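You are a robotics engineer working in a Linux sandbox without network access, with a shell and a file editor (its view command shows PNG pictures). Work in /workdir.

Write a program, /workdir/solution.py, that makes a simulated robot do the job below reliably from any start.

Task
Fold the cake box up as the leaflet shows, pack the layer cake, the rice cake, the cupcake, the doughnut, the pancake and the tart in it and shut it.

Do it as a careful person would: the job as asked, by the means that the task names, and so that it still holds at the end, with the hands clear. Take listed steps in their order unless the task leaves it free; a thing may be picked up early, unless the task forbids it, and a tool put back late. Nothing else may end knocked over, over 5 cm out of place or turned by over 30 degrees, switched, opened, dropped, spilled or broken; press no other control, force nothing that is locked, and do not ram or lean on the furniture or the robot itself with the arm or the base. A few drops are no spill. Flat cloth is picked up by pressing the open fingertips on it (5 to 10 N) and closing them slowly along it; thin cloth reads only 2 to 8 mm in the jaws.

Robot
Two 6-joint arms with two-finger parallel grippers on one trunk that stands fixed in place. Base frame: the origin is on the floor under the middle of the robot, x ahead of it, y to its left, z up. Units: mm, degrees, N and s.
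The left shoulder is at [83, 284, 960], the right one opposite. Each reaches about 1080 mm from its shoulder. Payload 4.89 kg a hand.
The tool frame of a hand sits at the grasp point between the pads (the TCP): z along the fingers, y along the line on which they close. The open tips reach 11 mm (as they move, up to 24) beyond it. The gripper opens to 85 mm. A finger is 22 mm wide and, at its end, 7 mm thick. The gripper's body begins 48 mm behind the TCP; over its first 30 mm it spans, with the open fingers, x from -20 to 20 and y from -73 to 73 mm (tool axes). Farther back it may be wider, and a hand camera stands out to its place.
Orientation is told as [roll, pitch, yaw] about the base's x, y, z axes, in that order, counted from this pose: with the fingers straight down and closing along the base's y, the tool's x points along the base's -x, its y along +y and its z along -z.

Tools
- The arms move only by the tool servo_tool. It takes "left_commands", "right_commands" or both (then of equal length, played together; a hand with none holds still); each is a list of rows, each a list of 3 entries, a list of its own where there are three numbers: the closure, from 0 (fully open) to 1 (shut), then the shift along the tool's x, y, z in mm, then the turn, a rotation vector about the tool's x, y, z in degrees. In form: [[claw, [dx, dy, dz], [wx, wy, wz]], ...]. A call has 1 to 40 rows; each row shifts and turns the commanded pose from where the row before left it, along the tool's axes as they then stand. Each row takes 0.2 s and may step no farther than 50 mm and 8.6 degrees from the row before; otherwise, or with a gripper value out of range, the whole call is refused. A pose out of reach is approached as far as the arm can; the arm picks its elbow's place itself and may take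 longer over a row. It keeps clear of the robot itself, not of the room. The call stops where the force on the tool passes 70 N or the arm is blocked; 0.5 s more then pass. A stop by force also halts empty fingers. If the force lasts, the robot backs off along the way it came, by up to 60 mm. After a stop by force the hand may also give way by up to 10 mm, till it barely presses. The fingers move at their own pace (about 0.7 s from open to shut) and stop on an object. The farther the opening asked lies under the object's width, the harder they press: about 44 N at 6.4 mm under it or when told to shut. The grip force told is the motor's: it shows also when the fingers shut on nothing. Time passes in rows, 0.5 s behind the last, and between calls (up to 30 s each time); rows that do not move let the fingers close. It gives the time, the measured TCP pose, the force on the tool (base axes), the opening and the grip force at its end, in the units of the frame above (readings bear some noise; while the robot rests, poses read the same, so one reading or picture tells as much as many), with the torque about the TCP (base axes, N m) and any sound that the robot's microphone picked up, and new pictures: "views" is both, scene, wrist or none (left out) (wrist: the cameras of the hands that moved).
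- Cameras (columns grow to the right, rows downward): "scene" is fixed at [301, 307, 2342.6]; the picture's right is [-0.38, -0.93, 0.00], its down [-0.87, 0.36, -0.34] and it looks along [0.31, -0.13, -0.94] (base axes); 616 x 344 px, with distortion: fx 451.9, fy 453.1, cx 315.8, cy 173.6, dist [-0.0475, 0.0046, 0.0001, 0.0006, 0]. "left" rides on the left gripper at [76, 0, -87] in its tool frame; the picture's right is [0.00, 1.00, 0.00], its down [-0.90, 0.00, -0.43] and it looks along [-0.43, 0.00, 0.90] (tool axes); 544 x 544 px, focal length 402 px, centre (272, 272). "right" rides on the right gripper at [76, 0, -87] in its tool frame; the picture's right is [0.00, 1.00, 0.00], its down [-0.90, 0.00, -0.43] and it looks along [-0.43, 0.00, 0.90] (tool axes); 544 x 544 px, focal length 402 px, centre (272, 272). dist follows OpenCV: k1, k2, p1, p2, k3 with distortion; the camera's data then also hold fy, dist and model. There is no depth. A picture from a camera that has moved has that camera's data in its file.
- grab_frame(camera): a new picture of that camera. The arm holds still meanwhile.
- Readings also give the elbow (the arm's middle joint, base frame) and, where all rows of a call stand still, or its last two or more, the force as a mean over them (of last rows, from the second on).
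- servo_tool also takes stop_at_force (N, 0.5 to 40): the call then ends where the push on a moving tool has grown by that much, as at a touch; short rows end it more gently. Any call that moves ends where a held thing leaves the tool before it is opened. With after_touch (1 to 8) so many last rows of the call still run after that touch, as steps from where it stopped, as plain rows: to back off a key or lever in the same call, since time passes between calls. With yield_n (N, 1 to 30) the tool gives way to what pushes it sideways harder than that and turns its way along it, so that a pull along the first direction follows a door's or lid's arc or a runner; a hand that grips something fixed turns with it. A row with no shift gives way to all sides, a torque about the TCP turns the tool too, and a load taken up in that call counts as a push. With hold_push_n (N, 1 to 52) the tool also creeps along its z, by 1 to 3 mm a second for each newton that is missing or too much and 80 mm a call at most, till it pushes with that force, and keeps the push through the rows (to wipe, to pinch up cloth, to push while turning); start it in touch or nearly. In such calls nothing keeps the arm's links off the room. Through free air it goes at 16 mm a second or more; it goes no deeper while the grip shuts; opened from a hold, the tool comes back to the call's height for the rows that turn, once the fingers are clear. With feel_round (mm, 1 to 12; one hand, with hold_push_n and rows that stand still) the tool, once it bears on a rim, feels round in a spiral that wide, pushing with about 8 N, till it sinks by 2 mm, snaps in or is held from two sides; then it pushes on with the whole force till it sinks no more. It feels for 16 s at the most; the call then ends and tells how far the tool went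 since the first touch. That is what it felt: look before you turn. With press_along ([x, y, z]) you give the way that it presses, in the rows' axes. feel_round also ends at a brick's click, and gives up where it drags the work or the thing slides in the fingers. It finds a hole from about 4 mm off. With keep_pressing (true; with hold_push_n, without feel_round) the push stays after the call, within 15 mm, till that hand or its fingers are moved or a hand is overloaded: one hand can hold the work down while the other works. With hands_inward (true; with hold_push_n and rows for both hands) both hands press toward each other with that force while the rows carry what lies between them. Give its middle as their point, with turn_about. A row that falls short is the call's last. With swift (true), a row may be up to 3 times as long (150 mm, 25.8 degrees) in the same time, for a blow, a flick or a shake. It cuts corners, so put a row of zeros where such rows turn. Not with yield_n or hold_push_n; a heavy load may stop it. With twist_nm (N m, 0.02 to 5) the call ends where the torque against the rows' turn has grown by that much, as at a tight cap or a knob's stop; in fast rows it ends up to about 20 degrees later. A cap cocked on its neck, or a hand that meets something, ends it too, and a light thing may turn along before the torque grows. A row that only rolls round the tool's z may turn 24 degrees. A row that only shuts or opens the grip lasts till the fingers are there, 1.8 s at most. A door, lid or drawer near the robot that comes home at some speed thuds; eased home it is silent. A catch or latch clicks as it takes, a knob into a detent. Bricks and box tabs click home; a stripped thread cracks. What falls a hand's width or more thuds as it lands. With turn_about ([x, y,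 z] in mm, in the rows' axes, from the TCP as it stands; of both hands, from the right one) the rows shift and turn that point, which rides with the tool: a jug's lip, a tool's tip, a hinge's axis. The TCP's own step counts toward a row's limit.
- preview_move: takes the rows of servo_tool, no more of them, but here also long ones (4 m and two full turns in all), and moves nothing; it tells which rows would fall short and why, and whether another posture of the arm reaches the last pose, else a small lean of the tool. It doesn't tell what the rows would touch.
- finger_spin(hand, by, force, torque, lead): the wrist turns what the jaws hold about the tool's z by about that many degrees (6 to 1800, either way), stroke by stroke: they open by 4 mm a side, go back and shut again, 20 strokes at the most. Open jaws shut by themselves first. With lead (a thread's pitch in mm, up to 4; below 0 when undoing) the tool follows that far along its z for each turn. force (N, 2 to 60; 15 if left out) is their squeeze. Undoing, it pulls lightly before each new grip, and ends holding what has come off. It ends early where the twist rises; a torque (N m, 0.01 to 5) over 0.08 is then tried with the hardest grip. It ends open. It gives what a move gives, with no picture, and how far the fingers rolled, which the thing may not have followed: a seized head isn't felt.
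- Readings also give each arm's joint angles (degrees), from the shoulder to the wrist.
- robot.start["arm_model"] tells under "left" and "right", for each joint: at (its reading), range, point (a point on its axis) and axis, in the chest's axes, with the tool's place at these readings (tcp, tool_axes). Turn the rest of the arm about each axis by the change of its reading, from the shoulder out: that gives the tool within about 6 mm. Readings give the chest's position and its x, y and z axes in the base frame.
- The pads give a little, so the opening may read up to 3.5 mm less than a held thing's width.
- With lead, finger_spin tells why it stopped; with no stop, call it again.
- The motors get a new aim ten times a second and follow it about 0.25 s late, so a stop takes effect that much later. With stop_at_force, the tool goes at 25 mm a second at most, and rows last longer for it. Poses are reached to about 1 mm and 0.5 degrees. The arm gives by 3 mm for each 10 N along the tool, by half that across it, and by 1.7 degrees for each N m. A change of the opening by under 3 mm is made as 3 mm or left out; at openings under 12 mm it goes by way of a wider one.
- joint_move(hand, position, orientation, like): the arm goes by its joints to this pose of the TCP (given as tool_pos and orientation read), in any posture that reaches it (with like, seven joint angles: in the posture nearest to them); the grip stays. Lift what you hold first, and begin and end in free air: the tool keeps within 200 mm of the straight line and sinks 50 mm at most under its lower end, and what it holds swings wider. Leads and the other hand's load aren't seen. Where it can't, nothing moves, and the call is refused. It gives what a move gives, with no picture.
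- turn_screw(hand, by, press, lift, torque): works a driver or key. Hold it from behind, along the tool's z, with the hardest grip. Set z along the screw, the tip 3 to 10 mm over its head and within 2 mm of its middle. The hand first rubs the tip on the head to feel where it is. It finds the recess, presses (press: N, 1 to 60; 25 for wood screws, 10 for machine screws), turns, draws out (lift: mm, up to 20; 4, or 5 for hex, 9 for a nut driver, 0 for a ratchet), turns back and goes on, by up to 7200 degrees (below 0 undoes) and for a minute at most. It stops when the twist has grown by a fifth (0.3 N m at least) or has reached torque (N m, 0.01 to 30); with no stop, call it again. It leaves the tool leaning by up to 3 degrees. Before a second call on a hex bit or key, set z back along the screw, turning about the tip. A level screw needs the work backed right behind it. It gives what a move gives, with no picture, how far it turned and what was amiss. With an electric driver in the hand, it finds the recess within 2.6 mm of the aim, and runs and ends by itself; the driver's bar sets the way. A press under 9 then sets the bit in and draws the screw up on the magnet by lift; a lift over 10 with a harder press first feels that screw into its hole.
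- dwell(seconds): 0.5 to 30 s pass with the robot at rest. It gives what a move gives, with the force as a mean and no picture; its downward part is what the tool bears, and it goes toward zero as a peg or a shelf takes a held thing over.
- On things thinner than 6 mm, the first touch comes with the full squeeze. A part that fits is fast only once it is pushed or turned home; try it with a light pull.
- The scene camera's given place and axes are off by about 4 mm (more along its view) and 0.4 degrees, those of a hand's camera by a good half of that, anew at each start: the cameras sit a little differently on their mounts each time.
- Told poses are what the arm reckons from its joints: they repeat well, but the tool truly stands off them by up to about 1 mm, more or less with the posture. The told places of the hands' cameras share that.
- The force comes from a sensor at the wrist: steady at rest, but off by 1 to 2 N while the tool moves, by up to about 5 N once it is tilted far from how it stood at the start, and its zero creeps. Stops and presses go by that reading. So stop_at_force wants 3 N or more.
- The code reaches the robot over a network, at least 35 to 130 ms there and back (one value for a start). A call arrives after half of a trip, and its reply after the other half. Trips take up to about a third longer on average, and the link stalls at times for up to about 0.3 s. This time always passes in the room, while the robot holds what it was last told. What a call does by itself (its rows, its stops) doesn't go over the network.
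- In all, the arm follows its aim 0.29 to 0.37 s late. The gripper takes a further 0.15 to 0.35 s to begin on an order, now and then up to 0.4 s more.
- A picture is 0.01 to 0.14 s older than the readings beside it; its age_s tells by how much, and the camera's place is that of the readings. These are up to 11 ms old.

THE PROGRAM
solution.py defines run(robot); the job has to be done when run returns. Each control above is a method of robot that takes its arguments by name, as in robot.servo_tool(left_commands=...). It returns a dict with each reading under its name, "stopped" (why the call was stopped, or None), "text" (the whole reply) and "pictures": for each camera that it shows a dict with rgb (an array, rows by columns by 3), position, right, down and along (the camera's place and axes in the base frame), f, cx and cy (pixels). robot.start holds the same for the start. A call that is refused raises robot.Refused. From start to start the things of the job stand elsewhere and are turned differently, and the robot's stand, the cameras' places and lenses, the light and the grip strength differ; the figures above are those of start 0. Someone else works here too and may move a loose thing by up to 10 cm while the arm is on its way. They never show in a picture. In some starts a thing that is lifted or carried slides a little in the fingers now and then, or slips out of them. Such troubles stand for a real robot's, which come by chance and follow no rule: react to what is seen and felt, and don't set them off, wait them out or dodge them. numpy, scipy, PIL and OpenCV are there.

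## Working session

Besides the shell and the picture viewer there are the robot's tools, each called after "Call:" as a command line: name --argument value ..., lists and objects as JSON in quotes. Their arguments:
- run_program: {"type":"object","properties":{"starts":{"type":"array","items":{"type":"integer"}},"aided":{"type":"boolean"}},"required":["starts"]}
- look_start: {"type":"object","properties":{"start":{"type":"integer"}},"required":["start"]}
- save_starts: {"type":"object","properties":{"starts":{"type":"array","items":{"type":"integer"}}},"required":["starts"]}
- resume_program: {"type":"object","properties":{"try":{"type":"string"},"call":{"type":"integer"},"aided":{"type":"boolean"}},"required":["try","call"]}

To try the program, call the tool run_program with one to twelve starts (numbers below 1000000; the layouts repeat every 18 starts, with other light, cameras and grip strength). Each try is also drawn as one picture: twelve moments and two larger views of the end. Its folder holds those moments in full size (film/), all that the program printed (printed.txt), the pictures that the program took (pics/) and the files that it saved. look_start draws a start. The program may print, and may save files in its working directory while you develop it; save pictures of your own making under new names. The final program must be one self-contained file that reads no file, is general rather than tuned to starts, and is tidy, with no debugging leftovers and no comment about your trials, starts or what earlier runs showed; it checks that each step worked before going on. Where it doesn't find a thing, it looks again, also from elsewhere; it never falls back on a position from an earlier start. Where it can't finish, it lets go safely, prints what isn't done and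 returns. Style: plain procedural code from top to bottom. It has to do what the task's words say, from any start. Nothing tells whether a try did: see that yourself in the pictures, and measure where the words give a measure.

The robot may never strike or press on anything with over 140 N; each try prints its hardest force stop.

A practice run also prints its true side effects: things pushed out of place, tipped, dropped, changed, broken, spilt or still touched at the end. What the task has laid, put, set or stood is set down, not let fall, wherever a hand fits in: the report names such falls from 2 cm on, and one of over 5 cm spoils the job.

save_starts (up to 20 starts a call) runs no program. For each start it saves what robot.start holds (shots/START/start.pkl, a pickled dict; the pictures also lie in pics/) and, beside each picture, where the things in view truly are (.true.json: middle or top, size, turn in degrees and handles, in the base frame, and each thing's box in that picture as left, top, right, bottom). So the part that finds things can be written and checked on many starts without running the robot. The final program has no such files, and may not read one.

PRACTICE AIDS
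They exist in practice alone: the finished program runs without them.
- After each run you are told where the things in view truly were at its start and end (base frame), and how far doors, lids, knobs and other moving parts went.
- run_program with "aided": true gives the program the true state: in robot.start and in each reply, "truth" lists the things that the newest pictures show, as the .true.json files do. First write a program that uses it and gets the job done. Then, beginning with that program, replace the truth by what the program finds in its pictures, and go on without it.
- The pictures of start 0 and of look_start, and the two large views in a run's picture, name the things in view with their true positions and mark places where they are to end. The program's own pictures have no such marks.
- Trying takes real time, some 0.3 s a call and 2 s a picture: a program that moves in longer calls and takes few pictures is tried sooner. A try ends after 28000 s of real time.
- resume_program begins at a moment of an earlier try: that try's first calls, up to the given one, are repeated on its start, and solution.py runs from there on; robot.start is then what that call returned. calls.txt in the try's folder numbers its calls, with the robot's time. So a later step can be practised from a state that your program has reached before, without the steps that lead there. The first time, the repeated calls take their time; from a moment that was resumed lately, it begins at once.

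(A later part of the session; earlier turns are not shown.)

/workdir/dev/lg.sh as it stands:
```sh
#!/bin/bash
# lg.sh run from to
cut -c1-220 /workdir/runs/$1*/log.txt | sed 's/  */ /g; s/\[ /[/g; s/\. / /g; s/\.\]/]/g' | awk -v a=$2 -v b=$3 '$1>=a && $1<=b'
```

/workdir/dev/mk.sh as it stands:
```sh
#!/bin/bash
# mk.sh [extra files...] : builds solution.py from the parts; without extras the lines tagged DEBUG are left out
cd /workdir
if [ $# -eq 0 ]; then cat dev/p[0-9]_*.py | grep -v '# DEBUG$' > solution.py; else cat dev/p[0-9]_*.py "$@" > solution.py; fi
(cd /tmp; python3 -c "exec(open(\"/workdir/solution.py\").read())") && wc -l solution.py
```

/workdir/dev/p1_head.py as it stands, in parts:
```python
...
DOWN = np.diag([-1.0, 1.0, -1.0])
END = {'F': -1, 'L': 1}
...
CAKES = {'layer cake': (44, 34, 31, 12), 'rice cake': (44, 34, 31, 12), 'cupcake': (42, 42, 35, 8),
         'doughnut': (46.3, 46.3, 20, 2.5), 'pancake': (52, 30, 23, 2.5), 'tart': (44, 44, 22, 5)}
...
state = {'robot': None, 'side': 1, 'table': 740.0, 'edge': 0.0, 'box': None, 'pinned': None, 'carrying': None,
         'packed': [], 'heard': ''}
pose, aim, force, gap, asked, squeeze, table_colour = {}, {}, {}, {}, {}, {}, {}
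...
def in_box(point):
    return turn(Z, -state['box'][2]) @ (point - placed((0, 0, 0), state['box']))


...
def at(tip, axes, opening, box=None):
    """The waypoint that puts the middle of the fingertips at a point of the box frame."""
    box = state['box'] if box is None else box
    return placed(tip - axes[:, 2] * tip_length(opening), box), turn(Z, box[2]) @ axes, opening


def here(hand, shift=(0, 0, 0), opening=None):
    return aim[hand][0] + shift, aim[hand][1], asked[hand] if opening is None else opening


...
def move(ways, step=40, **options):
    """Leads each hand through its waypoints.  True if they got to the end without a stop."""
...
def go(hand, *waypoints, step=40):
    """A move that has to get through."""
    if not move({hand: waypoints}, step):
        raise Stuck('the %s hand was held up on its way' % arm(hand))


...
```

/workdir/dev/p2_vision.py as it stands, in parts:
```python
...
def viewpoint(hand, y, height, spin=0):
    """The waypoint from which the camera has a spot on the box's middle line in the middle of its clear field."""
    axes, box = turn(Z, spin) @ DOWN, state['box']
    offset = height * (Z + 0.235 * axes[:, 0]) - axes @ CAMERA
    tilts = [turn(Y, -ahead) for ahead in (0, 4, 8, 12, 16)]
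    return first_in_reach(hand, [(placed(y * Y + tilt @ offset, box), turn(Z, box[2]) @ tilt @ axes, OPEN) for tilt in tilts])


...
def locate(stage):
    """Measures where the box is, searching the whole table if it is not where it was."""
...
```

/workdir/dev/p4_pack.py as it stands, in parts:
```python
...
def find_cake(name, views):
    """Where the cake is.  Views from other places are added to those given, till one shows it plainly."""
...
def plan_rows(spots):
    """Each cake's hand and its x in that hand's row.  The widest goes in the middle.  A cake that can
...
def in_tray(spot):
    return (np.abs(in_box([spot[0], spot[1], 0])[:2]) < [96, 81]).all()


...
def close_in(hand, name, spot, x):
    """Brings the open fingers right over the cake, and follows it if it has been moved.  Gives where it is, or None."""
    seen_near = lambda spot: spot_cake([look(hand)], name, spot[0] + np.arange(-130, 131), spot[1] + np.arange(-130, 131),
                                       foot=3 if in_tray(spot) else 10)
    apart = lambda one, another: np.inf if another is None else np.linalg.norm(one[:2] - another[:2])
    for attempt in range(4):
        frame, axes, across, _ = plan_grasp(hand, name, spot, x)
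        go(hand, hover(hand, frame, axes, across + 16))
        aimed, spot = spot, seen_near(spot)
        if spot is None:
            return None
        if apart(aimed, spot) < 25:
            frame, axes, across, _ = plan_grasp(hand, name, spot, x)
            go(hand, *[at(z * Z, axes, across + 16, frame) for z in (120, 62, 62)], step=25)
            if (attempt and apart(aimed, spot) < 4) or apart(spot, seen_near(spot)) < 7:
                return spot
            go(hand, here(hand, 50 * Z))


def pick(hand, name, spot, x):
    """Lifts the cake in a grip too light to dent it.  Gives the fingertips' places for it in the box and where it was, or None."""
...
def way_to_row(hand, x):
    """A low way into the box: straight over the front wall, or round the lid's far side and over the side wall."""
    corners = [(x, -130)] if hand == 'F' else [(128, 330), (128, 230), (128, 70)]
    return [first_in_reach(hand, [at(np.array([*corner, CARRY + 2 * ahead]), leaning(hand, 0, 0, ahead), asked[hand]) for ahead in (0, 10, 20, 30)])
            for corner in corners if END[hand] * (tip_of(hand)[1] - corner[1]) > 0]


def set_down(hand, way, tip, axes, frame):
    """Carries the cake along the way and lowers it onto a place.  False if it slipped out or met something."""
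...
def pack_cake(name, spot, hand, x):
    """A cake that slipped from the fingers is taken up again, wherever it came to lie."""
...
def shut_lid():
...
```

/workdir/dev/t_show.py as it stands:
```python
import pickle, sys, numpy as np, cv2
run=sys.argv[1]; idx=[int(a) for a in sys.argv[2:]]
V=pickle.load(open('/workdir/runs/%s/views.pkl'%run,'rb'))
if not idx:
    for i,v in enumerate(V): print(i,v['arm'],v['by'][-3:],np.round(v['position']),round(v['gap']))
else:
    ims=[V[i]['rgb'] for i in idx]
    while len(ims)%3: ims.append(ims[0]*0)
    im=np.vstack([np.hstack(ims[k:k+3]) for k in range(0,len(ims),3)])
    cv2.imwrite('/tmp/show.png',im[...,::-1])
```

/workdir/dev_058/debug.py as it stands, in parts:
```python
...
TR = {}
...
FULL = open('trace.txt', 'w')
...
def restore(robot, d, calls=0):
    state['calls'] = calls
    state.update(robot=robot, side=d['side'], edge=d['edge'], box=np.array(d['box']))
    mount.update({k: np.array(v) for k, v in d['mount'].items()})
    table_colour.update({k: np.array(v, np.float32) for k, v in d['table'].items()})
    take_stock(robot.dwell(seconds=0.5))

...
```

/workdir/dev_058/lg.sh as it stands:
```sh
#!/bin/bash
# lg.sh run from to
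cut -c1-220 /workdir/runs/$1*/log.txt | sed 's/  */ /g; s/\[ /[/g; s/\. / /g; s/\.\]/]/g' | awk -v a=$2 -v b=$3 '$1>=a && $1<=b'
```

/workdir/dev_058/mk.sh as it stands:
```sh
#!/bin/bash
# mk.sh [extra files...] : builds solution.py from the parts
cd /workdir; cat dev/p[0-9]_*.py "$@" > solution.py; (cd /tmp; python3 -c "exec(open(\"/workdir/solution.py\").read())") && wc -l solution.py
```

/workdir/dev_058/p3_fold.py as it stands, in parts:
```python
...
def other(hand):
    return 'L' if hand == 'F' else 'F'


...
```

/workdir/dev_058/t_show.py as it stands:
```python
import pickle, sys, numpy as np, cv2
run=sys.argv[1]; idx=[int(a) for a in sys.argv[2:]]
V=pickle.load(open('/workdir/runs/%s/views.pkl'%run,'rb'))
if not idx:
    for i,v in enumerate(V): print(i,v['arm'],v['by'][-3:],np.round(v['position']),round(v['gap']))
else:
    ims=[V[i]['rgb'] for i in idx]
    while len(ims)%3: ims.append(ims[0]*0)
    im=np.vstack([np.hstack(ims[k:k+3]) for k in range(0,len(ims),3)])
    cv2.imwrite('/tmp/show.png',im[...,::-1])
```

```bash
cd /workdir; cat > dev/res.py <<'EOF'

def resumed(robot):
    restore(robot, {'side': -1, 'edge': 599.6, 'box': [706.0, -80.4, 0.2], 'mount': {'left': [-0.62, 1.66, -3.72, 0.18, -0.19, -0.01], 'right': [-1.09, 0.69, -1.37, -0.12, -0.12, 0.11]}, 'table': {'left': [124.0, 90.0, 62.0], 'right': [111.0, 80.0, 55.0]}}, 203)
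    views = []
    spots = {name: find_cake(name, views) for name in CAKES}
    plan = plan_rows(spots)
    locate('tray')
    awkward = {'layer cake': (-53, -130, -104), 'rice cake': (124, 40, None), 'cupcake': (0, -135, -108), 'doughnut': (126, 150, None), 'pancake': (50, -130, -102), 'tart': (124, 68, None)}
    for name, spot in spots.items():
        hand, x = plan[name]
        move({other(hand): [viewpoint(other(hand), -330 * END[hand], 390)]})
        seen = close_in(hand, name, spot, x)
        places = pick(hand, name, seen, x)
        ax, ay, to = awkward[name]
        tip, axes, frame = places[0]
        set_down(hand, way_to_row(hand, x)[:2] if hand == 'L' else [], np.array([ax, ay, tip[2] - 3]), axes, frame)
        go(hand, *[here(hand, opening=asked[hand] + 8)] * 6)
        go(hand, here(hand, 70 * Z), step=12)
        if to:
            w = CAKES[name][1] / 2
            p = lambda y, z: at(np.array([ax, y - w - 7, z]), DOWN, 0)
            go(hand, p(ay - 12, 80), p(ay - 12, 80), p(ay - 12, 80), p(ay - 12, 5))
            go(hand, p(to, 5), p(to, 5), p(to - 10, 5), step=3)
            go(hand, p(to - 10, 100))
        go(hand, here(hand, 80 * Z, 60))
        print('== placed', name, in_box(np.array(TR[name]['centre']) * [1, state['side'], 1]), file=FULL)
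        pack_cake(name, find_cake(name, list(locate('tray').values())), hand, x)
    shut_lid()
    print('done')
EOF
dev/mk.sh dev/debug.py dev/res.py
```

```text
1244 solution.py
```

Call:
resume_program --try "059_start71" --call 203 --aided true

```text
start 71: the program ran to its end; ended at 1162 s after 375 calls; force stops 0; side effects: none; picture: runs/060_start71/film.png
truly, at the start (base frame, mm): cake box middle [831.0, 92.0, 741.0], turned 176.0 degrees; layer cake middle [880.0, 560.0, 765.0], turned 138.0 degrees; cake box inside top [831.0, 90.0, 743.0], turned 176.0 degrees; rice cake middle [865.0, -367.0, 765.0], turned -167.0 degrees; cupcake middle [813.0, 508.0, 767.0], turned 126.0 degrees; doughnut middle [869.0, -452.0, 760.0], turned -179.0 degrees; pancake middle [746.0, 455.0, 761.0], turned 141.0 degrees; tart middle [874.0, -537.0, 761.0], turned -164.0 degrees; cake box right lid wing middle [705.0, -108.0, 741.0], turned to 0.0 degrees (shut 90.0, open 0.0); cake box right front ear middle [719.0, 208.0, 741.0], turned to -0.0 degrees (shut 90.0, open 0.0); cake box right back ear middle [703.0, -4.0, 741.0], turned to 0.0 degrees (shut 90.0, open 0.0); cake box right side middle [711.0, 101.0, 741.0], turned to 0.0 degrees (shut 90.0, open 0.0); cake box lid flap middle [808.0, -209.0, 741.0], turned to 0.0 degrees (shut 90.0, open 0.0); cake box lid middle [815.0, -114.0, 741.0], turned to 0.0 degrees (shut 90.0, open 0.0); cake box front wall middle [839.0, 197.0, 741.0], turned to -0.0 degrees (shut 90.0, open 0.0); cake box wall top middle [841.0, 225.0, 741.0], turned to -0.0 degrees (shut 90.0, open 0.0)
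truly, at the end (base frame, mm): cake box middle [708.0, 76.0, 741.0], turned 180.0 degrees; layer cake middle [655.0, 103.0, 758.0], turned 89.0 degrees; cake box inside top [708.0, 74.0, 743.0], turned 180.0 degrees; rice cake middle [657.0, 42.0, 758.0], turned 179.0 degrees; cupcake middle [707.0, 103.0, 760.0], turned -154.0 degrees; doughnut middle [711.0, 41.0, 753.0], turned 179.0 degrees; pancake middle [758.0, 174.0, 751.0], turned 180.0 degrees; tart middle [874.0, -537.0, 761.0], turned -164.0 degrees; cake box lid flap middle [706.0, -166.0, 884.0], turned to 48.8 degrees (shut 90.0, open 0.0); cake box wall top middle [708.0, 154.0, 790.0], turned to 84.6 degrees (shut 90.0, open 0.0); cake box lid middle [706.0, -104.0, 818.0], turned to -0.3 degrees (shut 90.0, open 0.0); cake box left lid wing middle [795.0, -96.0, 834.0], turned to 99.6 degrees (shut 90.0, open 0.0); cake box front wall middle [708.0, 158.0, 766.0], turned to 89.4 degrees (shut 90.0, open 0.0); cake box inner wall middle [708.0, 151.0, 767.0], turned to 94.5 degrees (shut 90.0, open 0.0); leaf board middle [813.0, 508.0, 745.0], turned 131.0 degrees
truly, parts that move: cake box right lid wing turns from 90 (shut) to 0 (open) degrees: 0 at the start, -0.4 to 170.3 on the way, 100.1 at the end; cake box right front ear turns from 90 (shut) to 0 (open) degrees: -0 at the start, -30.6 to 158 on the way, 89.6 at the end; cake box right back ear turns from 90 (shut) to 0 (open) degrees: 0 at the start, -30.6 to 161.3 on the way, 95.1 at the end; cake box right side turns from 90 (shut) to 0 (open) degrees: 0 at the start, -0.6 to 147.3 on the way, 88.9 at the end; cake box lid flap turns from 90 (shut) to 0 (open) degrees: 0 at the start, 0 to 93.7 on the way, 48.8 at the end; cake box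 lid turns from 90 (shut) to 0 (open) degrees: 0 at the start, -0.3 to 0.1 on the way, -0.3 at the end; cake box front wall turns from 90 (shut) to 0 (open) degrees: -0 at the start, -0 to 90.5 on the way, 89.4 at the end; cake box wall top turns from 90 (shut) to 0 (open) degrees: -0 at the start, -0 to 98 on the way, 84.6 at the end
STUCK the pancake would not go into the box ['pack_cake'] fw=89 iw=94 llw=100 lf=49 rfe=90 rlw=100 wt=85 [ -47.7 -303.7  389.4] [-42.2 457.8 389.1]
```

```bash
cd /workdir; grep -v "^holding" runs/060_start71/trace.txt | cut -c1-150 | head -90; python3 dev/t_show.py 060_start71 | tail -42 | head -30
```

```text
locate #210 tray [706.3 -80.4   0.2] err[-1.7 -0.4  0.2] 0.90 fw=89 iw=94 llw=100 lf=49 rfe=90 rlw=100 wt=85
  seen layer [ 878.6 -561.    42. ] err[-1.4 -1. ] yaw0 0.97
  seen layer [ 878.6 -561.    42. ] err[-1.4 -1. ] yaw0 0.95
pick #220 layer cake F (array([-53., -31.,  15.]), np.float64(21.6)) gap31.2 sq1.7
set_down #223 True [ -52.2 -129.2   11.6]
== placed layer cake [-50.7 -97.4  15. ]
locate #232 tray [706.2 -78.8  -0. ] err[-1.8 -0.8 -0. ] 0.89 
  seen layer [ 655.6 -176.   177. ] err[-0.4  2. ] yaw-3 0.65
  seen layer [ 654.6 -184.     0. ] err[-1.4 -6. ] yaw0 0.83
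  seen layer [ 654.6 -183.     0. ] err[-1.4 -5. ] yaw0 0.91
  seen layer None 0.50
  seen layer [ 655.6 -177.     0. ] err[-0.4  1. ] yaw0 0.68
  seen layer None 0.50
  seen layer [ 655.6 -177.     0. ] err[-0.4  1. ] yaw0 0.67
pick #256 layer cake F (array([-53., -26.,  15.]), np.float64(11.8)) gap40.8 sq1.3
set_down #259 True [-53.5 -26.4  14.8]
locate #266 tray [706.2 -78.9  -0. ] err[-1.8 -0.9 -0. ] 0.90 
  seen layer [ 654.2 -105.8   90. ] err[-0.8 -0.8] yaw0 0.96
pack_cake #266 layer cake true(array([ 0.8,  0.8, 18. ]), 0, 90.0)
  seen rice  [864.6 367.  168. ] err[-0.4  0. ] yaw1 0.95
  seen rice  None 0.50
  seen rice  [864.6 367.  168. ] err[-0.4  0. ] yaw1 0.95
pick #280 rice cake L (array([-53.,  35.,  15.]), np.float64(21.5)) gap32.8 sq1.1
set_down #284 True [124.   40.1  13.4]
== placed rice cake [123.8  40.9  15. ]
locate #290 tray [706.  -78.7  -0. ] err[-2.  -0.7 -0. ] 0.87 
  seen rice  [826.6 -38.    0. ] err[-3.4  0. ] yaw0 0.73
  seen rice  [826.6 -44.   90. ] err[-3.4 -6. ] yaw-90 0.56
pick #315 rice cake L (array([-53.,  35.,  15.]), np.float64(11.8)) gap30.8 sq1.9
set_down #318 True [-52.7  35.4  15. ]
locate #325 tray [706.1 -78.6  -0.1] err[-1.9 -0.6 -0.1] 0.87 
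  seen rice  [656.2 -43.6   0. ] err[-0.8 -0.6] yaw0 0.95
pack_cake #325 rice cake true(array([ 0.8,  0.6, 18. ]), 0, 180.0)
  seen cupca [ 812.6 -508.     0. ] err[-0.4  0. ] yaw-54 0.92
  seen cupca [ 813.6 -508.     0. ] err[0.6 0. ] yaw-54 0.90
pick #346 cupcake F (array([ -4., -27.,  11.]), np.float64(17.3)) gap40.0 sq0.9
set_down #349 True [   0.1 -134.8    8.2]
== placed cupcake [   0.  -102.4   17. ]
locate #358 tray [706.7 -76.7   0.3] err[-1.3 -0.7  0.3] 0.00 
  seen cupca [ 704.6 -185.     0. ] err[-1.4 -4. ] yaw-58 0.91
  seen cupca [ 704.6 -186.     0. ] err[-1.4 -5. ] yaw-58 0.91
pick #377 cupcake F (array([ -4., -27.,  11.]), np.float64(7.7)) gap40.5 sq0.4
set_down #381 True [ -3.4 -26.9  10.8]
locate #388 tray [706.6 -77.    0.4] err[-1.4 -1.   0.4] 0.01 
  seen cupca [ 706.8 -104.     0. ] err[-0.2 -1. ] yaw26 0.92
pack_cake #388 cupcake true(array([ 0.2,  1. , 20. ]), 0, -154.0)
  seen dough [868.6 452.    0. ] err[-0.4  0. ] yaw1 0.95
  seen dough [867.6 452.    0. ] err[-1.4  0. ] yaw1 0.89
pick #400 doughnut L (array([ 0. , 36.9,  5.5]), np.float64(12.3)) gap45.5 sq1.0
set_down #403 True [126.  149.9   3.3]
== placed doughnut [126.4 150.2  10. ]
locate #409 tray [706.5 -76.9   0.4] err[-1.5 -0.9  0.4] 0.90 
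  seen dough [826.6  73.    0. ] err[-5.4 -1. ] yaw-1 0.71
  seen dough None 0.50
  seen dough [827.6  74.    0. ] err[-4.4  0. ] yaw-1 0.73
pick #432 doughnut L (array([ 0. , 36.9,  5.5]), np.float64(2.5)) gap44.8 sq1.6
set_down #435 True [ 0.2 36.   5.4]
locate #442 tray [706.5 -76.8   0.4] err[-1.5 -0.8  0.4] 0.84 
  seen dough [710.3 -38.9   0. ] err[-1.7  2.1] yaw-1 0.92
pack_cake #442 doughnut true(array([ 1.7, -2.1, 13. ]), 0, 179.0)
  seen panca [ 745.6 -455.    39. ] err[-0.4  0. ] yaw0 0.94
  seen panca [ 746.6 -454.    39. ] err[0.6 1. ] yaw0 0.92
pick #454 pancake F (array([ 49. , -33. ,   5.5]), np.float64(12.0)) gap28.8 sq0.8
set_down #458 True [  50.8 -130.3    2.9]
== placed pancake [ 50.8 -97.6  11. ]
locate #467 tray [706.7 -76.6   0.4] err[-1.3 -0.6  0.4] 0.09 
  seen panca [ 757.6 -172.     0. ] err[-0.4  2. ] yaw0 0.51
  seen panca None 0.50
  seen panca None 0.50
locate #483 tray [706.6 -76.8   0.4] err[-1.4 -0.8  0.4] 0.83 
  seen panca None 0.50
  seen panca [ 757.6 -172.     0. ] err[-0.4  2. ] yaw0 0.51
  seen panca None 0.50
  seen panca None 0.50
locate #499 tray [706.4 -76.8   0.4] err[-1.6 -0.8  0.4] 0.86 
  seen panca None 0.50
  seen panca None 0.50
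locate #510 tray [706.3 -76.7   0.4] err[-1.7 -0.7  0.4] 0.90 
  seen panca None 0.50
  seen panca [ 757.6 -172.     0. ] err[-0.4  2. ] yaw0 0.51
  seen panca None 0.50
  seen panca None 0.50
locate #526 tray [706.4 -76.8   0.4] err[-1.6 -0.8  0.4] 0.89 
  seen panca None 0.50
  seen panca None 0.50
locate #537 tray [706.5 -76.6   0.4] err[-1.5 -0.6  0.4] 0.88 
  seen panca None 0.50
  seen panca [ 757.6 -172.     0. ] err[-0.4  2. ] yaw0 0.51
  seen panca None 0.50
  seen panca None 0.50
83 left ['pack_cake', 'find_cake', 'survey'] [ 576. -381. 1220.] 85
84 right ['pack_cake', 'find_cake', 'survey'] [ 576.  381. 1219.] 85
85 left ['pack_cake', 'close_in', '<lambda>'] [ 754. -107. 1004.] 68
86 left ['run', 'resumed', 'pack_cake'] [ 753. -108. 1004.] 60
87 left ['pack_cake', 'locate', 'look_over_box'] [ 616. -129. 1131.] 85
88 right ['pack_cake', 'locate', 'look_over_box'] [ 613.  134. 1130.] 85
89 left ['pack_cake', 'find_cake', 'survey'] [ 575. -381. 1220.] 85
90 right ['pack_cake', 'find_cake', 'survey'] [ 577.  381. 1218.] 85
91 left ['pack_cake', 'close_in', '<lambda>'] [ 754. -108. 1005.] 68
92 left ['pack_cake', 'close_in', '<lambda>'] [758. -98. 907.] 68
93 left ['pack_cake', 'close_in', '<lambda>'] [ 758.  -98. 1006.] 68
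94 left ['run', 'resumed', 'pack_cake'] [ 758.  -98. 1004.] 60
95 left ['pack_cake', 'locate', 'look_over_box'] [ 616. -129. 1131.] 85
96 right ['pack_cake', 'locate', 'look_over_box'] [ 613.  133. 1130.] 85
97 left ['pack_cake', 'find_cake', 'survey'] [ 576. -382. 1220.] 85
98 right ['pack_cake', 'find_cake', 'survey'] [ 576.  381. 1219.] 85
99 left ['pack_cake', 'close_in', '<lambda>'] [ 754. -108. 1006.] 68
100 left ['run', 'resumed', 'pack_cake'] [ 754. -108. 1004.] 60
101 left ['pack_cake', 'locate', 'look_over_box'] [ 615. -128. 1130.] 85
102 right ['pack_cake', 'locate', 'look_over_box'] [ 613.  133. 1130.] 85
103 left ['pack_cake', 'find_cake', 'survey'] [ 575. -380. 1218.] 85
104 right ['pack_cake', 'find_cake', 'survey'] [ 576.  381. 1219.] 85
105 left ['pack_cake', 'close_in', '<lambda>'] [ 754. -107. 1004.] 68
106 left ['pack_cake', 'close_in', '<lambda>'] [758. -96. 906.] 68
107 left ['pack_cake', 'close_in', '<lambda>'] [ 758.  -96. 1003.] 68
108 left ['run', 'resumed', 'pack_cake'] [ 758.  -96. 1004.] 60
109 left ['pack_cake', 'locate', 'look_over_box'] [ 615. -128. 1130.] 85
110 right ['pack_cake', 'locate', 'look_over_box'] [ 613.  134. 1130.] 85
111 left ['pack_cake', 'find_cake', 'survey'] [ 576. -381. 1219.] 85
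112 right ['pack_cake', 'find_cake', 'survey'] [ 576.  380. 1219.] 85
```

```bash
cd /workdir; python3 - <<'EOF'
p='dev/p4_pack.py'; s=open(p).read()
old="foot=3 if in_tray(spot) else 10)"
assert old in s
s=s.replace(old,"foot=3 if in_tray(spot) else 10, least=0.4)"); open(p,'w').write(s)
EOF
sed -n 255,275p runs/060_start71/calls.txt; head -3 runs/060_start71/calls.txt; dev/lg.sh 060_start71 460 468 | cut -c1-120
```

```text
255 616.5 s dwell
256 618.6 s servo_tool
257 621.8 s servo_tool
258 624.6 s servo_tool
259 627.5 s servo_tool
260 629.9 s servo_tool
261 631.5 s servo_tool
262 633.1 s servo_tool
263 633.3 s grab_frame
264 635.1 s servo_tool
265 635.2 s grab_frame
266 635.4 s grab_frame
267 638.0 s servo_tool
268 640.5 s servo_tool
269 640.7 s grab_frame
270 643.0 s servo_tool
271 643.1 s grab_frame
272 644.7 s servo_tool
273 645.9 s servo_tool
274 646.1 s grab_frame
275 648.4 s servo_tool
1 1.8 s servo_tool
2 1.9 s grab_frame
3 2.1 s grab_frame
460 990.0 _run_code/<module> [708 -76 0] F[50.1 -130.3 73.4][0.2 1.1 0.5] g36.5/0.1 L[-16.9 329.8 291.9][-0.3 -0.5 -0.3]
461 991.8 _run_code/<module> [708 -76 0] F[50.7 -164.2 5.7][1 0.8 -0.2] g0.0/27.6 L[-17 330.1 291.9][-0.3 0 0 ] g84.8/0.
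462 996.4 _run_code/<module> [708 -76 0] F[50.4 -133.3 6 ][0 0.7 0.2] g0.0/26.9 L[-17 330.1 291.9][-0.4 0.1 -0.6] g84.8/
463 997.8 _run_code/<module> [708 -76 0] F[50.6 -133.5 100.8][0.6 0.5 0.4] g0.0/27.4 L[-17.1 330 291.9][-0.8 0.3 -0.2] g
464 999.8 _run_code/<module> [708 -76 0] F[49.8 -133.6 185.6][0.6 0.3 0.1] g60.0/0.0 L[-17 330.1 291.9][-0.5 -0.1 0.1] g
465 1001.6 locate/look_over_ [708 -76 0] F[-15.3 -49.5 292.6][0.7 0.3 -0.5] g85.2/0.0 L[-16.5 209.8 292.4][-0.5 -0.3 -0.
468 1005.4 find_cake/survey [708 -76 0] F[-48.9 -302.6 390 ][0.5 0.7 0.6] g85.2/0.1 L[-43.8 457.2 388.8][-0 -0.2 -0.6] g
```

```bash
cd /workdir; cat > dev/res.py <<'EOF'

def resumed(robot):
    restore(robot, {'side': -1, 'edge': 599.6, 'box': [706.5, -76.8, 0.4], 'mount': {'left': [-0.62, 1.66, -3.72, 0.18, -0.19, -0.01], 'right': [-1.09, 0.69, -1.37, -0.12, -0.12, 0.11]}, 'table': {'left': [124.0, 90.0, 62.0], 'right': [111.0, 80.0, 55.0]}}, 464)
    state['packed'] = [np.array(p) for p in ((-52, -27, 0), (-50, 33, 0), (0, -27, 0), (4, 38, 0))]
    pack_cake('pancake', find_cake('pancake', list(locate('tray').values())), 'F', 49)
    pack_cake('tart', find_cake('tart', []), 'L', 53)
    shut_lid()
    print('done')
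EOF
dev/mk.sh dev/debug.py dev/res.py
```

```text
1223 solution.py
```

Call:
resume_program --try "060_start71" --call 464 --aided true

```text
start 71: the program ran to its end; ended at 1163 s after 84 calls; force stops 0; side effects: none; picture: runs/061_start71/film.png
truly, at the start (base frame, mm): cake box middle [831.0, 92.0, 741.0], turned 176.0 degrees; layer cake middle [880.0, 560.0, 765.0], turned 138.0 degrees; cake box inside top [831.0, 90.0, 743.0], turned 176.0 degrees; rice cake middle [865.0, -367.0, 765.0], turned -167.0 degrees; cupcake middle [813.0, 508.0, 767.0], turned 126.0 degrees; doughnut middle [869.0, -452.0, 760.0], turned -179.0 degrees; pancake middle [746.0, 455.0, 761.0], turned 141.0 degrees; tart middle [874.0, -537.0, 761.0], turned -164.0 degrees; cake box right lid wing middle [705.0, -108.0, 741.0], turned to 0.0 degrees (shut 90.0, open 0.0); cake box right front ear middle [719.0, 208.0, 741.0], turned to -0.0 degrees (shut 90.0, open 0.0); cake box right back ear middle [703.0, -4.0, 741.0], turned to 0.0 degrees (shut 90.0, open 0.0); cake box right side middle [711.0, 101.0, 741.0], turned to 0.0 degrees (shut 90.0, open 0.0); cake box lid flap middle [808.0, -209.0, 741.0], turned to 0.0 degrees (shut 90.0, open 0.0); cake box lid middle [815.0, -114.0, 741.0], turned to 0.0 degrees (shut 90.0, open 0.0); cake box front wall middle [839.0, 197.0, 741.0], turned to -0.0 degrees (shut 90.0, open 0.0); cake box wall top middle [841.0, 225.0, 741.0], turned to -0.0 degrees (shut 90.0, open 0.0)
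truly, at the end (base frame, mm): cake box middle [708.0, 79.0, 741.0], turned 179.0 degrees; cake box inside top [708.0, 77.0, 743.0], turned 179.0 degrees; cake box lid middle [708.0, 72.0, 787.0], turned to 94.0 degrees (shut 90.0, open 0.0); cake box back wall middle [707.0, -4.0, 766.0], turned to 87.8 degrees (shut 90.0, open 0.0); cake box wall top middle [709.0, 157.0, 790.0], turned to 84.6 degrees (shut 90.0, open 0.0); cake box right back ear middle [638.0, 3.0, 766.0], turned to 92.7 degrees (shut 90.0, open 0.0); cake box right lid wing middle [620.0, 76.0, 769.0], turned to 100.0 degrees (shut 90.0, open 0.0); cake box left lid wing middle [797.0, 73.0, 769.0], turned to 99.5 degrees (shut 90.0, open 0.0); cake box right side middle [612.0, 80.0, 766.0], turned to 89.6 degrees (shut 90.0, open 0.0); cake box left side middle [805.0, 78.0, 766.0], turned to 89.6 degrees (shut 90.0, open 0.0); cake box lid flap middle [709.0, 149.0, 765.0], turned to 85.8 degrees (shut 90.0, open 0.0); cake box inner wall middle [709.0, 154.0, 767.0], turned to 94.5 degrees (shut 90.0, open 0.0); cake box front wall middle [709.0, 161.0, 766.0], turned to 89.4 degrees (shut 90.0, open 0.0); cake box right front ear middle [642.0, 158.0, 766.0], turned to 89.6 degrees (shut 90.0, open 0.0); leaf board middle [869.0, -452.0, 745.0], turned -174.0 degrees; box leaflet middle [1116.0, -25.0, 873.0], turned -104.0 degrees
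truly, parts that move: cake box right lid wing turns from 90 (shut) to 0 (open) degrees: 0 at the start, 0 to 100.1 on the way, 100 at the end; cake box right front ear turns from 90 (shut) to 0 (open) degrees: -0 at the start, -0 to 89.6 on the way, 89.6 at the end; cake box right back ear turns from 90 (shut) to 0 (open) degrees: 0 at the start, 0 to 95.1 on the way, 92.7 at the end; cake box right side turns from 90 (shut) to 0 (open) degrees: 0 at the start, 0 to 89.6 on the way, 89.6 at the end; cake box lid flap turns from 90 (shut) to 0 (open) degrees: 0 at the start, 0 to 102.9 on the way, 85.8 at the end; cake box lid turns from 90 (shut) to 0 (open) degrees: 0 at the start, -0.4 to 94 on the way, 94 at the end; cake box front wall turns from 90 (shut) to 0 (open) degrees: -0 at the start, -0 to 89.4 on the way, 89.4 at the end; cake box wall top turns from 90 (shut) to 0 (open) degrees: -0 at the start, -0 to 84.6 on the way, 84.6 at the end
done
```

```bash
cd /workdir; grep -v "^holding" runs/061_start71/trace.txt | cut -c1-150 | head -60
```

```text
locate #468 tray [706.6 -76.7   0.4] err[-1.4 -0.7  0.4] 0.90 fw=89 iw=94 llw=100 lf=49 rlw=100 rs=89 wt=85
  seen panca [ 758.6 -172.     0. ] err[0.6 2. ] yaw0 0.52
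  seen panca None 0.40
  seen panca [ 758.6 -172.     0. ] err[0.6 2. ] yaw0 0.48
pick #483 pancake F (array([ 49. , -22. ,   5.5]), np.float64(8.5)) gap50.5 sq1.4
set_down #486 True [ 49.5 -22.1  14. ]
locate #493 tray [706.6 -75.8   0.6] err[-1.4 -0.8 -0.4] 0.85 
  seen panca [757.8 -99.3  90. ] err[-1.2 -1.3] yaw0 0.90
pack_cake #493 pancake true(array([ 1.2,  1.3, 14. ]), 0, 90.0)
  seen tart [872.6 537.    0. ] err[-1.4  0. ] yaw16 0.85
  seen tart [871.6 537.    0. ] err[-2.4  0. ] yaw16 0.79
pick #509 tart L (array([53., 30.,  8.]), np.float64(14.7)) gap42.8 sq0.6
set_down #512 True [54.1 30.6 18.9]
locate #519 tray [706.9 -75.7   0.6] err[-1.1 -0.7 -0.4] 0.12 
  seen tart [759.5 -44.2   0. ] err[-1.5  0.8] yaw22 0.72
pack_cake #519 tart true(array([ 1.5, -0.9, 14. ]), 0, -158.0)
locate #522 tray [706.7 -75.8   0.7] err[-1.3 -0.8 -0.3] 0.12 
tip_lid_o #529 bw=91 fw=89 iw=94 lbe=95 l=64 lf=49 rbe=95 wt=85
tuck_flap #542 bw=88 fw=89 iw=94 lbe=93 l=94 lf=86 rbe=93 wt=85
lid_is_sh #548 True (48, np.float64(0.964910153907964)) bw=88 lbe=93 llw=100 l=94 rbe=93 rlw=100 rs=90 wt=85
```

```bash
cd /workdir; mkdir -p good061; cp dev/p?_*.py good061/; rm -rf dev_058; dev/mk.sh dev/debug.py; df -h /workdir | tail -1
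```

```text
1215 solution.py
/dev/vda        252G  8.2G   74G  11% /
```

Call:
run_program --starts '[74,75,76,77,78,79,80,81,82,83,84,85]' --aided true

```text
start 74: the program ran to its end; ended at 876 s after 417 calls; force stops 0; side effects: none; picture: runs/062_start74/film.png
truly, at the start (base frame, mm): cake box middle [838.0, 115.0, 741.0], turned 154.0 degrees; layer cake middle [810.0, 428.0, 765.0], turned -34.0 degrees; cake box inside top [837.0, 114.0, 743.0], turned 154.0 degrees; rice cake middle [746.0, -427.0, 765.0], turned -20.0 degrees; cupcake middle [868.0, 490.0, 767.0], turned -46.0 degrees; doughnut middle [788.0, -353.0, 760.0], turned -32.0 degrees; pancake middle [927.0, 552.0, 761.0], turned -31.0 degrees; tart middle [829.0, -278.0, 761.0], turned -17.0 degrees; cake box lid flap middle [706.0, -157.0, 741.0], turned to 0.0 degrees (shut 90.0, open 0.0); cake box right lid wing middle [647.0, -25.0, 741.0], turned to 0.0 degrees (shut 90.0, open 0.0); cake box lid middle [748.0, -70.0, 741.0], turned to 0.0 degrees (shut 90.0, open 0.0); cake box right back ear middle [684.0, 73.0, 741.0], turned to 0.0 degrees (shut 90.0, open 0.0); cake box left lid wing middle [846.0, -122.0, 741.0], turned to 0.0 degrees (shut 90.0, open 0.0); cake box back wall middle [792.0, 20.0, 741.0], turned to -0.0 degrees (shut 90.0, open 0.0); leaf board middle [788.0, -353.0, 745.0], turned -27.0 degrees; cake box left back ear middle [900.0, -32.0, 741.0], turned to 0.0 degrees (shut 90.0, open 0.0)
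truly, at the end (base frame, mm): cake box middle [757.0, 96.0, 741.0], turned -180.0 degrees; cake box inside top [757.0, 94.0, 743.0], turned -180.0 degrees; cake box lid middle [757.0, 89.0, 787.0], turned to 94.3 degrees (shut 90.0, open 0.0); cake box back wall middle [757.0, 13.0, 766.0], turned to 87.5 degrees (shut 90.0, open 0.0); cake box wall top middle [757.0, 175.0, 790.0], turned to 90.5 degrees (shut 90.0, open 0.0); cake box right back ear middle [687.0, 17.0, 766.0], turned to 89.4 degrees (shut 90.0, open 0.0); cake box right lid wing middle [668.0, 91.0, 769.0], turned to 99.1 degrees (shut 90.0, open 0.0); cake box left lid wing middle [846.0, 92.0, 769.0], turned to 99.0 degrees (shut 90.0, open 0.0); cake box right side middle [660.0, 96.0, 766.0], turned to 89.8 degrees (shut 90.0, open 0.0); cake box left side middle [853.0, 96.0, 766.0], turned to 89.5 degrees (shut 90.0, open 0.0); cake box lid flap middle [757.0, 166.0, 765.0], turned to 85.4 degrees (shut 90.0, open 0.0); cake box inner wall middle [757.0, 171.0, 766.0], turned to 88.7 degrees (shut 90.0, open 0.0); cake box front wall middle [757.0, 178.0, 766.0], turned to 89.4 degrees (shut 90.0, open 0.0); cake box right front ear middle [689.0, 174.0, 766.0], turned to 89.6 degrees (shut 90.0, open 0.0); leaf board middle [792.0, -355.0, 745.0], turned -29.0 degrees; box leaflet middle [1161.0, 19.0, 873.0], turned -100.0 degrees
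truly, parts that move: cake box lid flap turns from 90 (shut) to 0 (open) degrees: 0 at the start, 0 to 105.8 on the way, 85.4 at the end; cake box right lid wing turns from 90 (shut) to 0 (open) degrees: 0 at the start, -0.3 to 169.3 on the way, 99.1 at the end; cake box lid turns from 90 (shut) to 0 (open) degrees: 0 at the start, -0.4 to 94.3 on the way, 94.3 at the end; cake box right back ear turns from 90 (shut) to 0 (open) degrees: 0 at the start, -44.1 to 160.8 on the way, 89.4 at the end; cake box left lid wing turns from 90 (shut) to 0 (open) degrees: 0 at the start, 0 to 169.4 on the way, 99 at the end; cake box back wall turns from 90 (shut) to 0 (open) degrees: -0 at the start, -0 to 90.7 on the way, 87.5 at the end; cake box left back ear turns from 90 (shut) to 0 (open) degrees: 0 at the start, -27.9 to 161.1 on the way, 89.4 at the end; cake box right side turns from 90 (shut) to 0 (open) degrees: 0 at the start, -1.4 to 150.5 on the way, 89.8 at the end
The box is folded, packed and shut.

start 75: the program ran to its end; ended at 893 s after 435 calls; force stops 0; side effects: none; picture: runs/062_start75/film.png
truly, at the start (base frame, mm): cake box middle [738.0, -48.0, 741.0], turned 176.0 degrees; layer cake middle [772.0, 440.0, 765.0], turned -129.0 degrees; cake box inside top [738.0, -50.0, 743.0], turned 176.0 degrees; rice cake middle [963.0, -575.0, 765.0], turned 41.0 degrees; cupcake middle [828.0, 376.0, 767.0], turned -141.0 degrees; doughnut middle [918.0, -502.0, 760.0], turned 29.0 degrees; pancake middle [885.0, 312.0, 761.0], turned -126.0 degrees; tart middle [874.0, -430.0, 761.0], turned 44.0 degrees; leaf board middle [828.0, 376.0, 745.0], turned -136.0 degrees; cake box inner wall middle [749.0, 112.0, 741.0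], turned to 0.0 degrees (shut 90.0, open 0.0); cake box right lid wing middle [614.0, -249.0, 741.0], turned to 0.0 degrees (shut 90.0, open 0.0); cake box wall top middle [747.0, 85.0, 741.0], turned to -0.0 degrees (shut 90.0, open 0.0); cake box right back ear middle [611.0, -144.0, 741.0], turned to 0.0 degrees (shut 90.0, open 0.0); cake box lid middle [724.0, -254.0, 741.0], turned to 0.0 degrees (shut 90.0, open 0.0); cake box right front ear middle [625.0, 68.0, 741.0], turned to -0.0 degrees (shut 90.0, open 0.0); cake box front wall middle [745.0, 58.0, 741.0], turned to -0.0 degrees (shut 90.0, open 0.0)
truly, at the end (base frame, mm): cake box middle [707.0, 66.0, 741.0], turned 180.0 degrees; cake box inside top [707.0, 64.0, 743.0], turned 180.0 degrees; cake box lid middle [707.0, 59.0, 786.0], turned to 94.7 degrees (shut 90.0, open 0.0); cake box back wall middle [707.0, -17.0, 766.0], turned to 87.6 degrees (shut 90.0, open 0.0); cake box wall top middle [708.0, 144.0, 789.0], turned to 94.7 degrees (shut 90.0, open 0.0); cake box right back ear middle [637.0, -12.0, 765.0], turned to 89.4 degrees (shut 90.0, open 0.0); cake box right lid wing middle [619.0, 62.0, 768.0], turned to 101.0 degrees (shut 90.0, open 0.0); cake box left lid wing middle [796.0, 60.0, 768.0], turned to 99.6 degrees (shut 90.0, open 0.0); cake box right side middle [611.0, 66.0, 766.0], turned to 90.1 degrees (shut 90.0, open 0.0); cake box left side middle [804.0, 65.0, 766.0], turned to 90.0 degrees (shut 90.0, open 0.0); cake box lid flap middle [708.0, 136.0, 764.0], turned to 85.0 degrees (shut 90.0, open 0.0); cake box inner wall middle [708.0, 140.0, 765.0], turned to 84.4 degrees (shut 90.0, open 0.0); cake box front wall middle [708.0, 147.0, 766.0], turned to 89.4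 degrees (shut 90.0, open 0.0); cake box right front ear middle [641.0, 145.0, 765.0], turned to 89.6 degrees (shut 90.0, open 0.0); leaf board middle [918.0, -502.0, 745.0], turned 34.0 degrees; leaf board middle [828.0, 376.0, 745.0], turned -136.0 degrees
truly, parts that move: cake box inner wall turns from 90 (shut) to 0 (open) degrees: 0 at the start, 0 to 109 on the way, 84.4 at the end; cake box right lid wing turns from 90 (shut) to 0 (open) degrees: 0 at the start, 0 to 172 on the way, 101 at the end; cake box wall top turns from 90 (shut) to 0 (open) degrees: -0 at the start, -0 to 98.1 on the way, 94.7 at the end; cake box right back ear turns from 90 (shut) to 0 (open) degrees: 0 at the start, -42.2 to 160.6 on the way, 89.4 at the end; cake box lid turns from 90 (shut) to 0 (open) degrees: 0 at the start, -1.3 to 94.7 on the way, 94.7 at the end; cake box right front ear turns from 90 (shut) to 0 (open) degrees: -0 at the start, -42.3 to 153.6 on the way, 89.6 at the end; cake box front wall turns from 90 (shut) to 0 (open) degrees: -0 at the start, -0 to 90.5 on the way, 89.4 at the end; cake box back wall turns from 90 (shut) to 0 (open) degrees: -0 at the start, -0 to 90.7 on the way, 87.6 at the end
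The box is folded, packed and shut.

start 76: the program ran to its end; ended at 799 s after 383 calls; force stops 0; side effects: none; picture: runs/062_start76/film.png
truly, at the start (base frame, mm): cake box middle [738.0, 53.0, 741.0], turned 171.0 degrees; layer cake middle [756.0, 562.0, 765.0], turned -133.0 degrees; cake box inside top [737.0, 51.0, 743.0], turned 171.0 degrees; rice cake middle [827.0, -518.0, 765.0], turned 7.0 degrees; cupcake middle [807.0, 494.0, 767.0], turned -145.0 degrees; doughnut middle [831.0, -433.0, 760.0], turned -5.0 degrees; pancake middle [858.0, 426.0, 761.0], turned -130.0 degrees; tart middle [834.0, -348.0, 761.0], turned 10.0 degrees; cake box lid flap middle [690.0, -246.0, 741.0], turned to 0.0 degrees (shut 90.0, open 0.0); cake box lid middle [705.0, -151.0, 741.0], turned to -0.0 degrees (shut 90.0, open 0.0); cake box right lid wing middle [596.0, -137.0, 741.0], turned to 0.0 degrees (shut 90.0, open 0.0); cake box left lid wing middle [814.0, -172.0, 741.0], turned to 0.0 degrees (shut 90.0, open 0.0); cake box back wall middle [721.0, -52.0, 741.0], turned to -0.0 degrees (shut 90.0, open 0.0); cake box right back ear middle [602.0, -33.0, 741.0], turned to 0.0 degrees (shut 90.0, open 0.0); leaf board middle [807.0, 494.0, 745.0], turned -140.0 degrees; cake box right front ear middle [635.0, 177.0, 741.0], turned to -0.0 degrees (shut 90.0, open 0.0)
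truly, at the end (base frame, mm): cake box middle [708.0, 73.0, 741.0], turned 180.0 degrees; cake box inside top [708.0, 72.0, 743.0], turned 180.0 degrees; cake box lid middle [708.0, 66.0, 786.0], turned to 94.8 degrees (shut 90.0, open 0.0); cake box back wall middle [707.0, -9.0, 766.0], turned to 87.7 degrees (shut 90.0, open 0.0); cake box wall top middle [708.0, 152.0, 789.0], turned to 94.2 degrees (shut 90.0, open 0.0); cake box right lid wing middle [619.0, 69.0, 768.0], turned to 99.1 degrees (shut 90.0, open 0.0); cake box left lid wing middle [797.0, 68.0, 768.0], turned to 99.7 degrees (shut 90.0, open 0.0); cake box right side middle [611.0, 74.0, 766.0], turned to 90.0 degrees (shut 90.0, open 0.0); cake box left side middle [804.0, 73.0, 766.0], turned to 89.7 degrees (shut 90.0, open 0.0); cake box lid flap middle [708.0, 144.0, 763.0], turned to 84.9 degrees (shut 90.0, open 0.0); cake box inner wall middle [708.0, 148.0, 765.0], turned to 84.9 degrees (shut 90.0, open 0.0); cake box front wall middle [708.0, 155.0, 766.0], turned to 89.4 degrees (shut 90.0, open 0.0); cake box right front ear middle [641.0, 152.0, 766.0], turned to 89.6 degrees (shut 90.0, open 0.0); leaf board middle [831.0, -433.0, 745.0], turned 0.0 degrees; box leaflet middle [1106.0, 69.0, 873.0], turned -82.0 degrees
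truly, parts that move: cake box lid flap turns from 90 (shut) to 0 (open) degrees: 0 at the start, 0 to 103.8 on the way, 84.9 at the end; cake box lid turns from 90 (shut) to 0 (open) degrees: -0 at the start, -1.3 to 94.8 on the way, 94.8 at the end; cake box right lid wing turns from 90 (shut) to 0 (open) degrees: 0 at the start, 0 to 169 on the way, 99.1 at the end; cake box left lid wing turns from 90 (shut) to 0 (open) degrees: 0 at the start, 0 to 170 on the way, 99.7 at the end; cake box back wall turns from 90 (shut) to 0 (open) degrees: -0 at the start, -0 to 90.7 on the way, 87.7 at the end; cake box right back ear turns from 90 (shut) to 0 (open) degrees: 0 at the start, -35.8 to 162.4 on the way, 91 at the end; cake box right front ear turns from 90 (shut) to 0 (open) degrees: -0 at the start, -35.9 to 160 on the way, 89.6 at the end; cake box right side turns from 90 (shut) to 0 (open) degrees: 0 at the start, -0.5 to 148.4 on the way, 90 at the end
The box is folded, packed and shut.

start 77: the program ran to its end; ended at 924 s after 461 calls; force stops 0; side effects: none; picture: runs/062_start77/film.png
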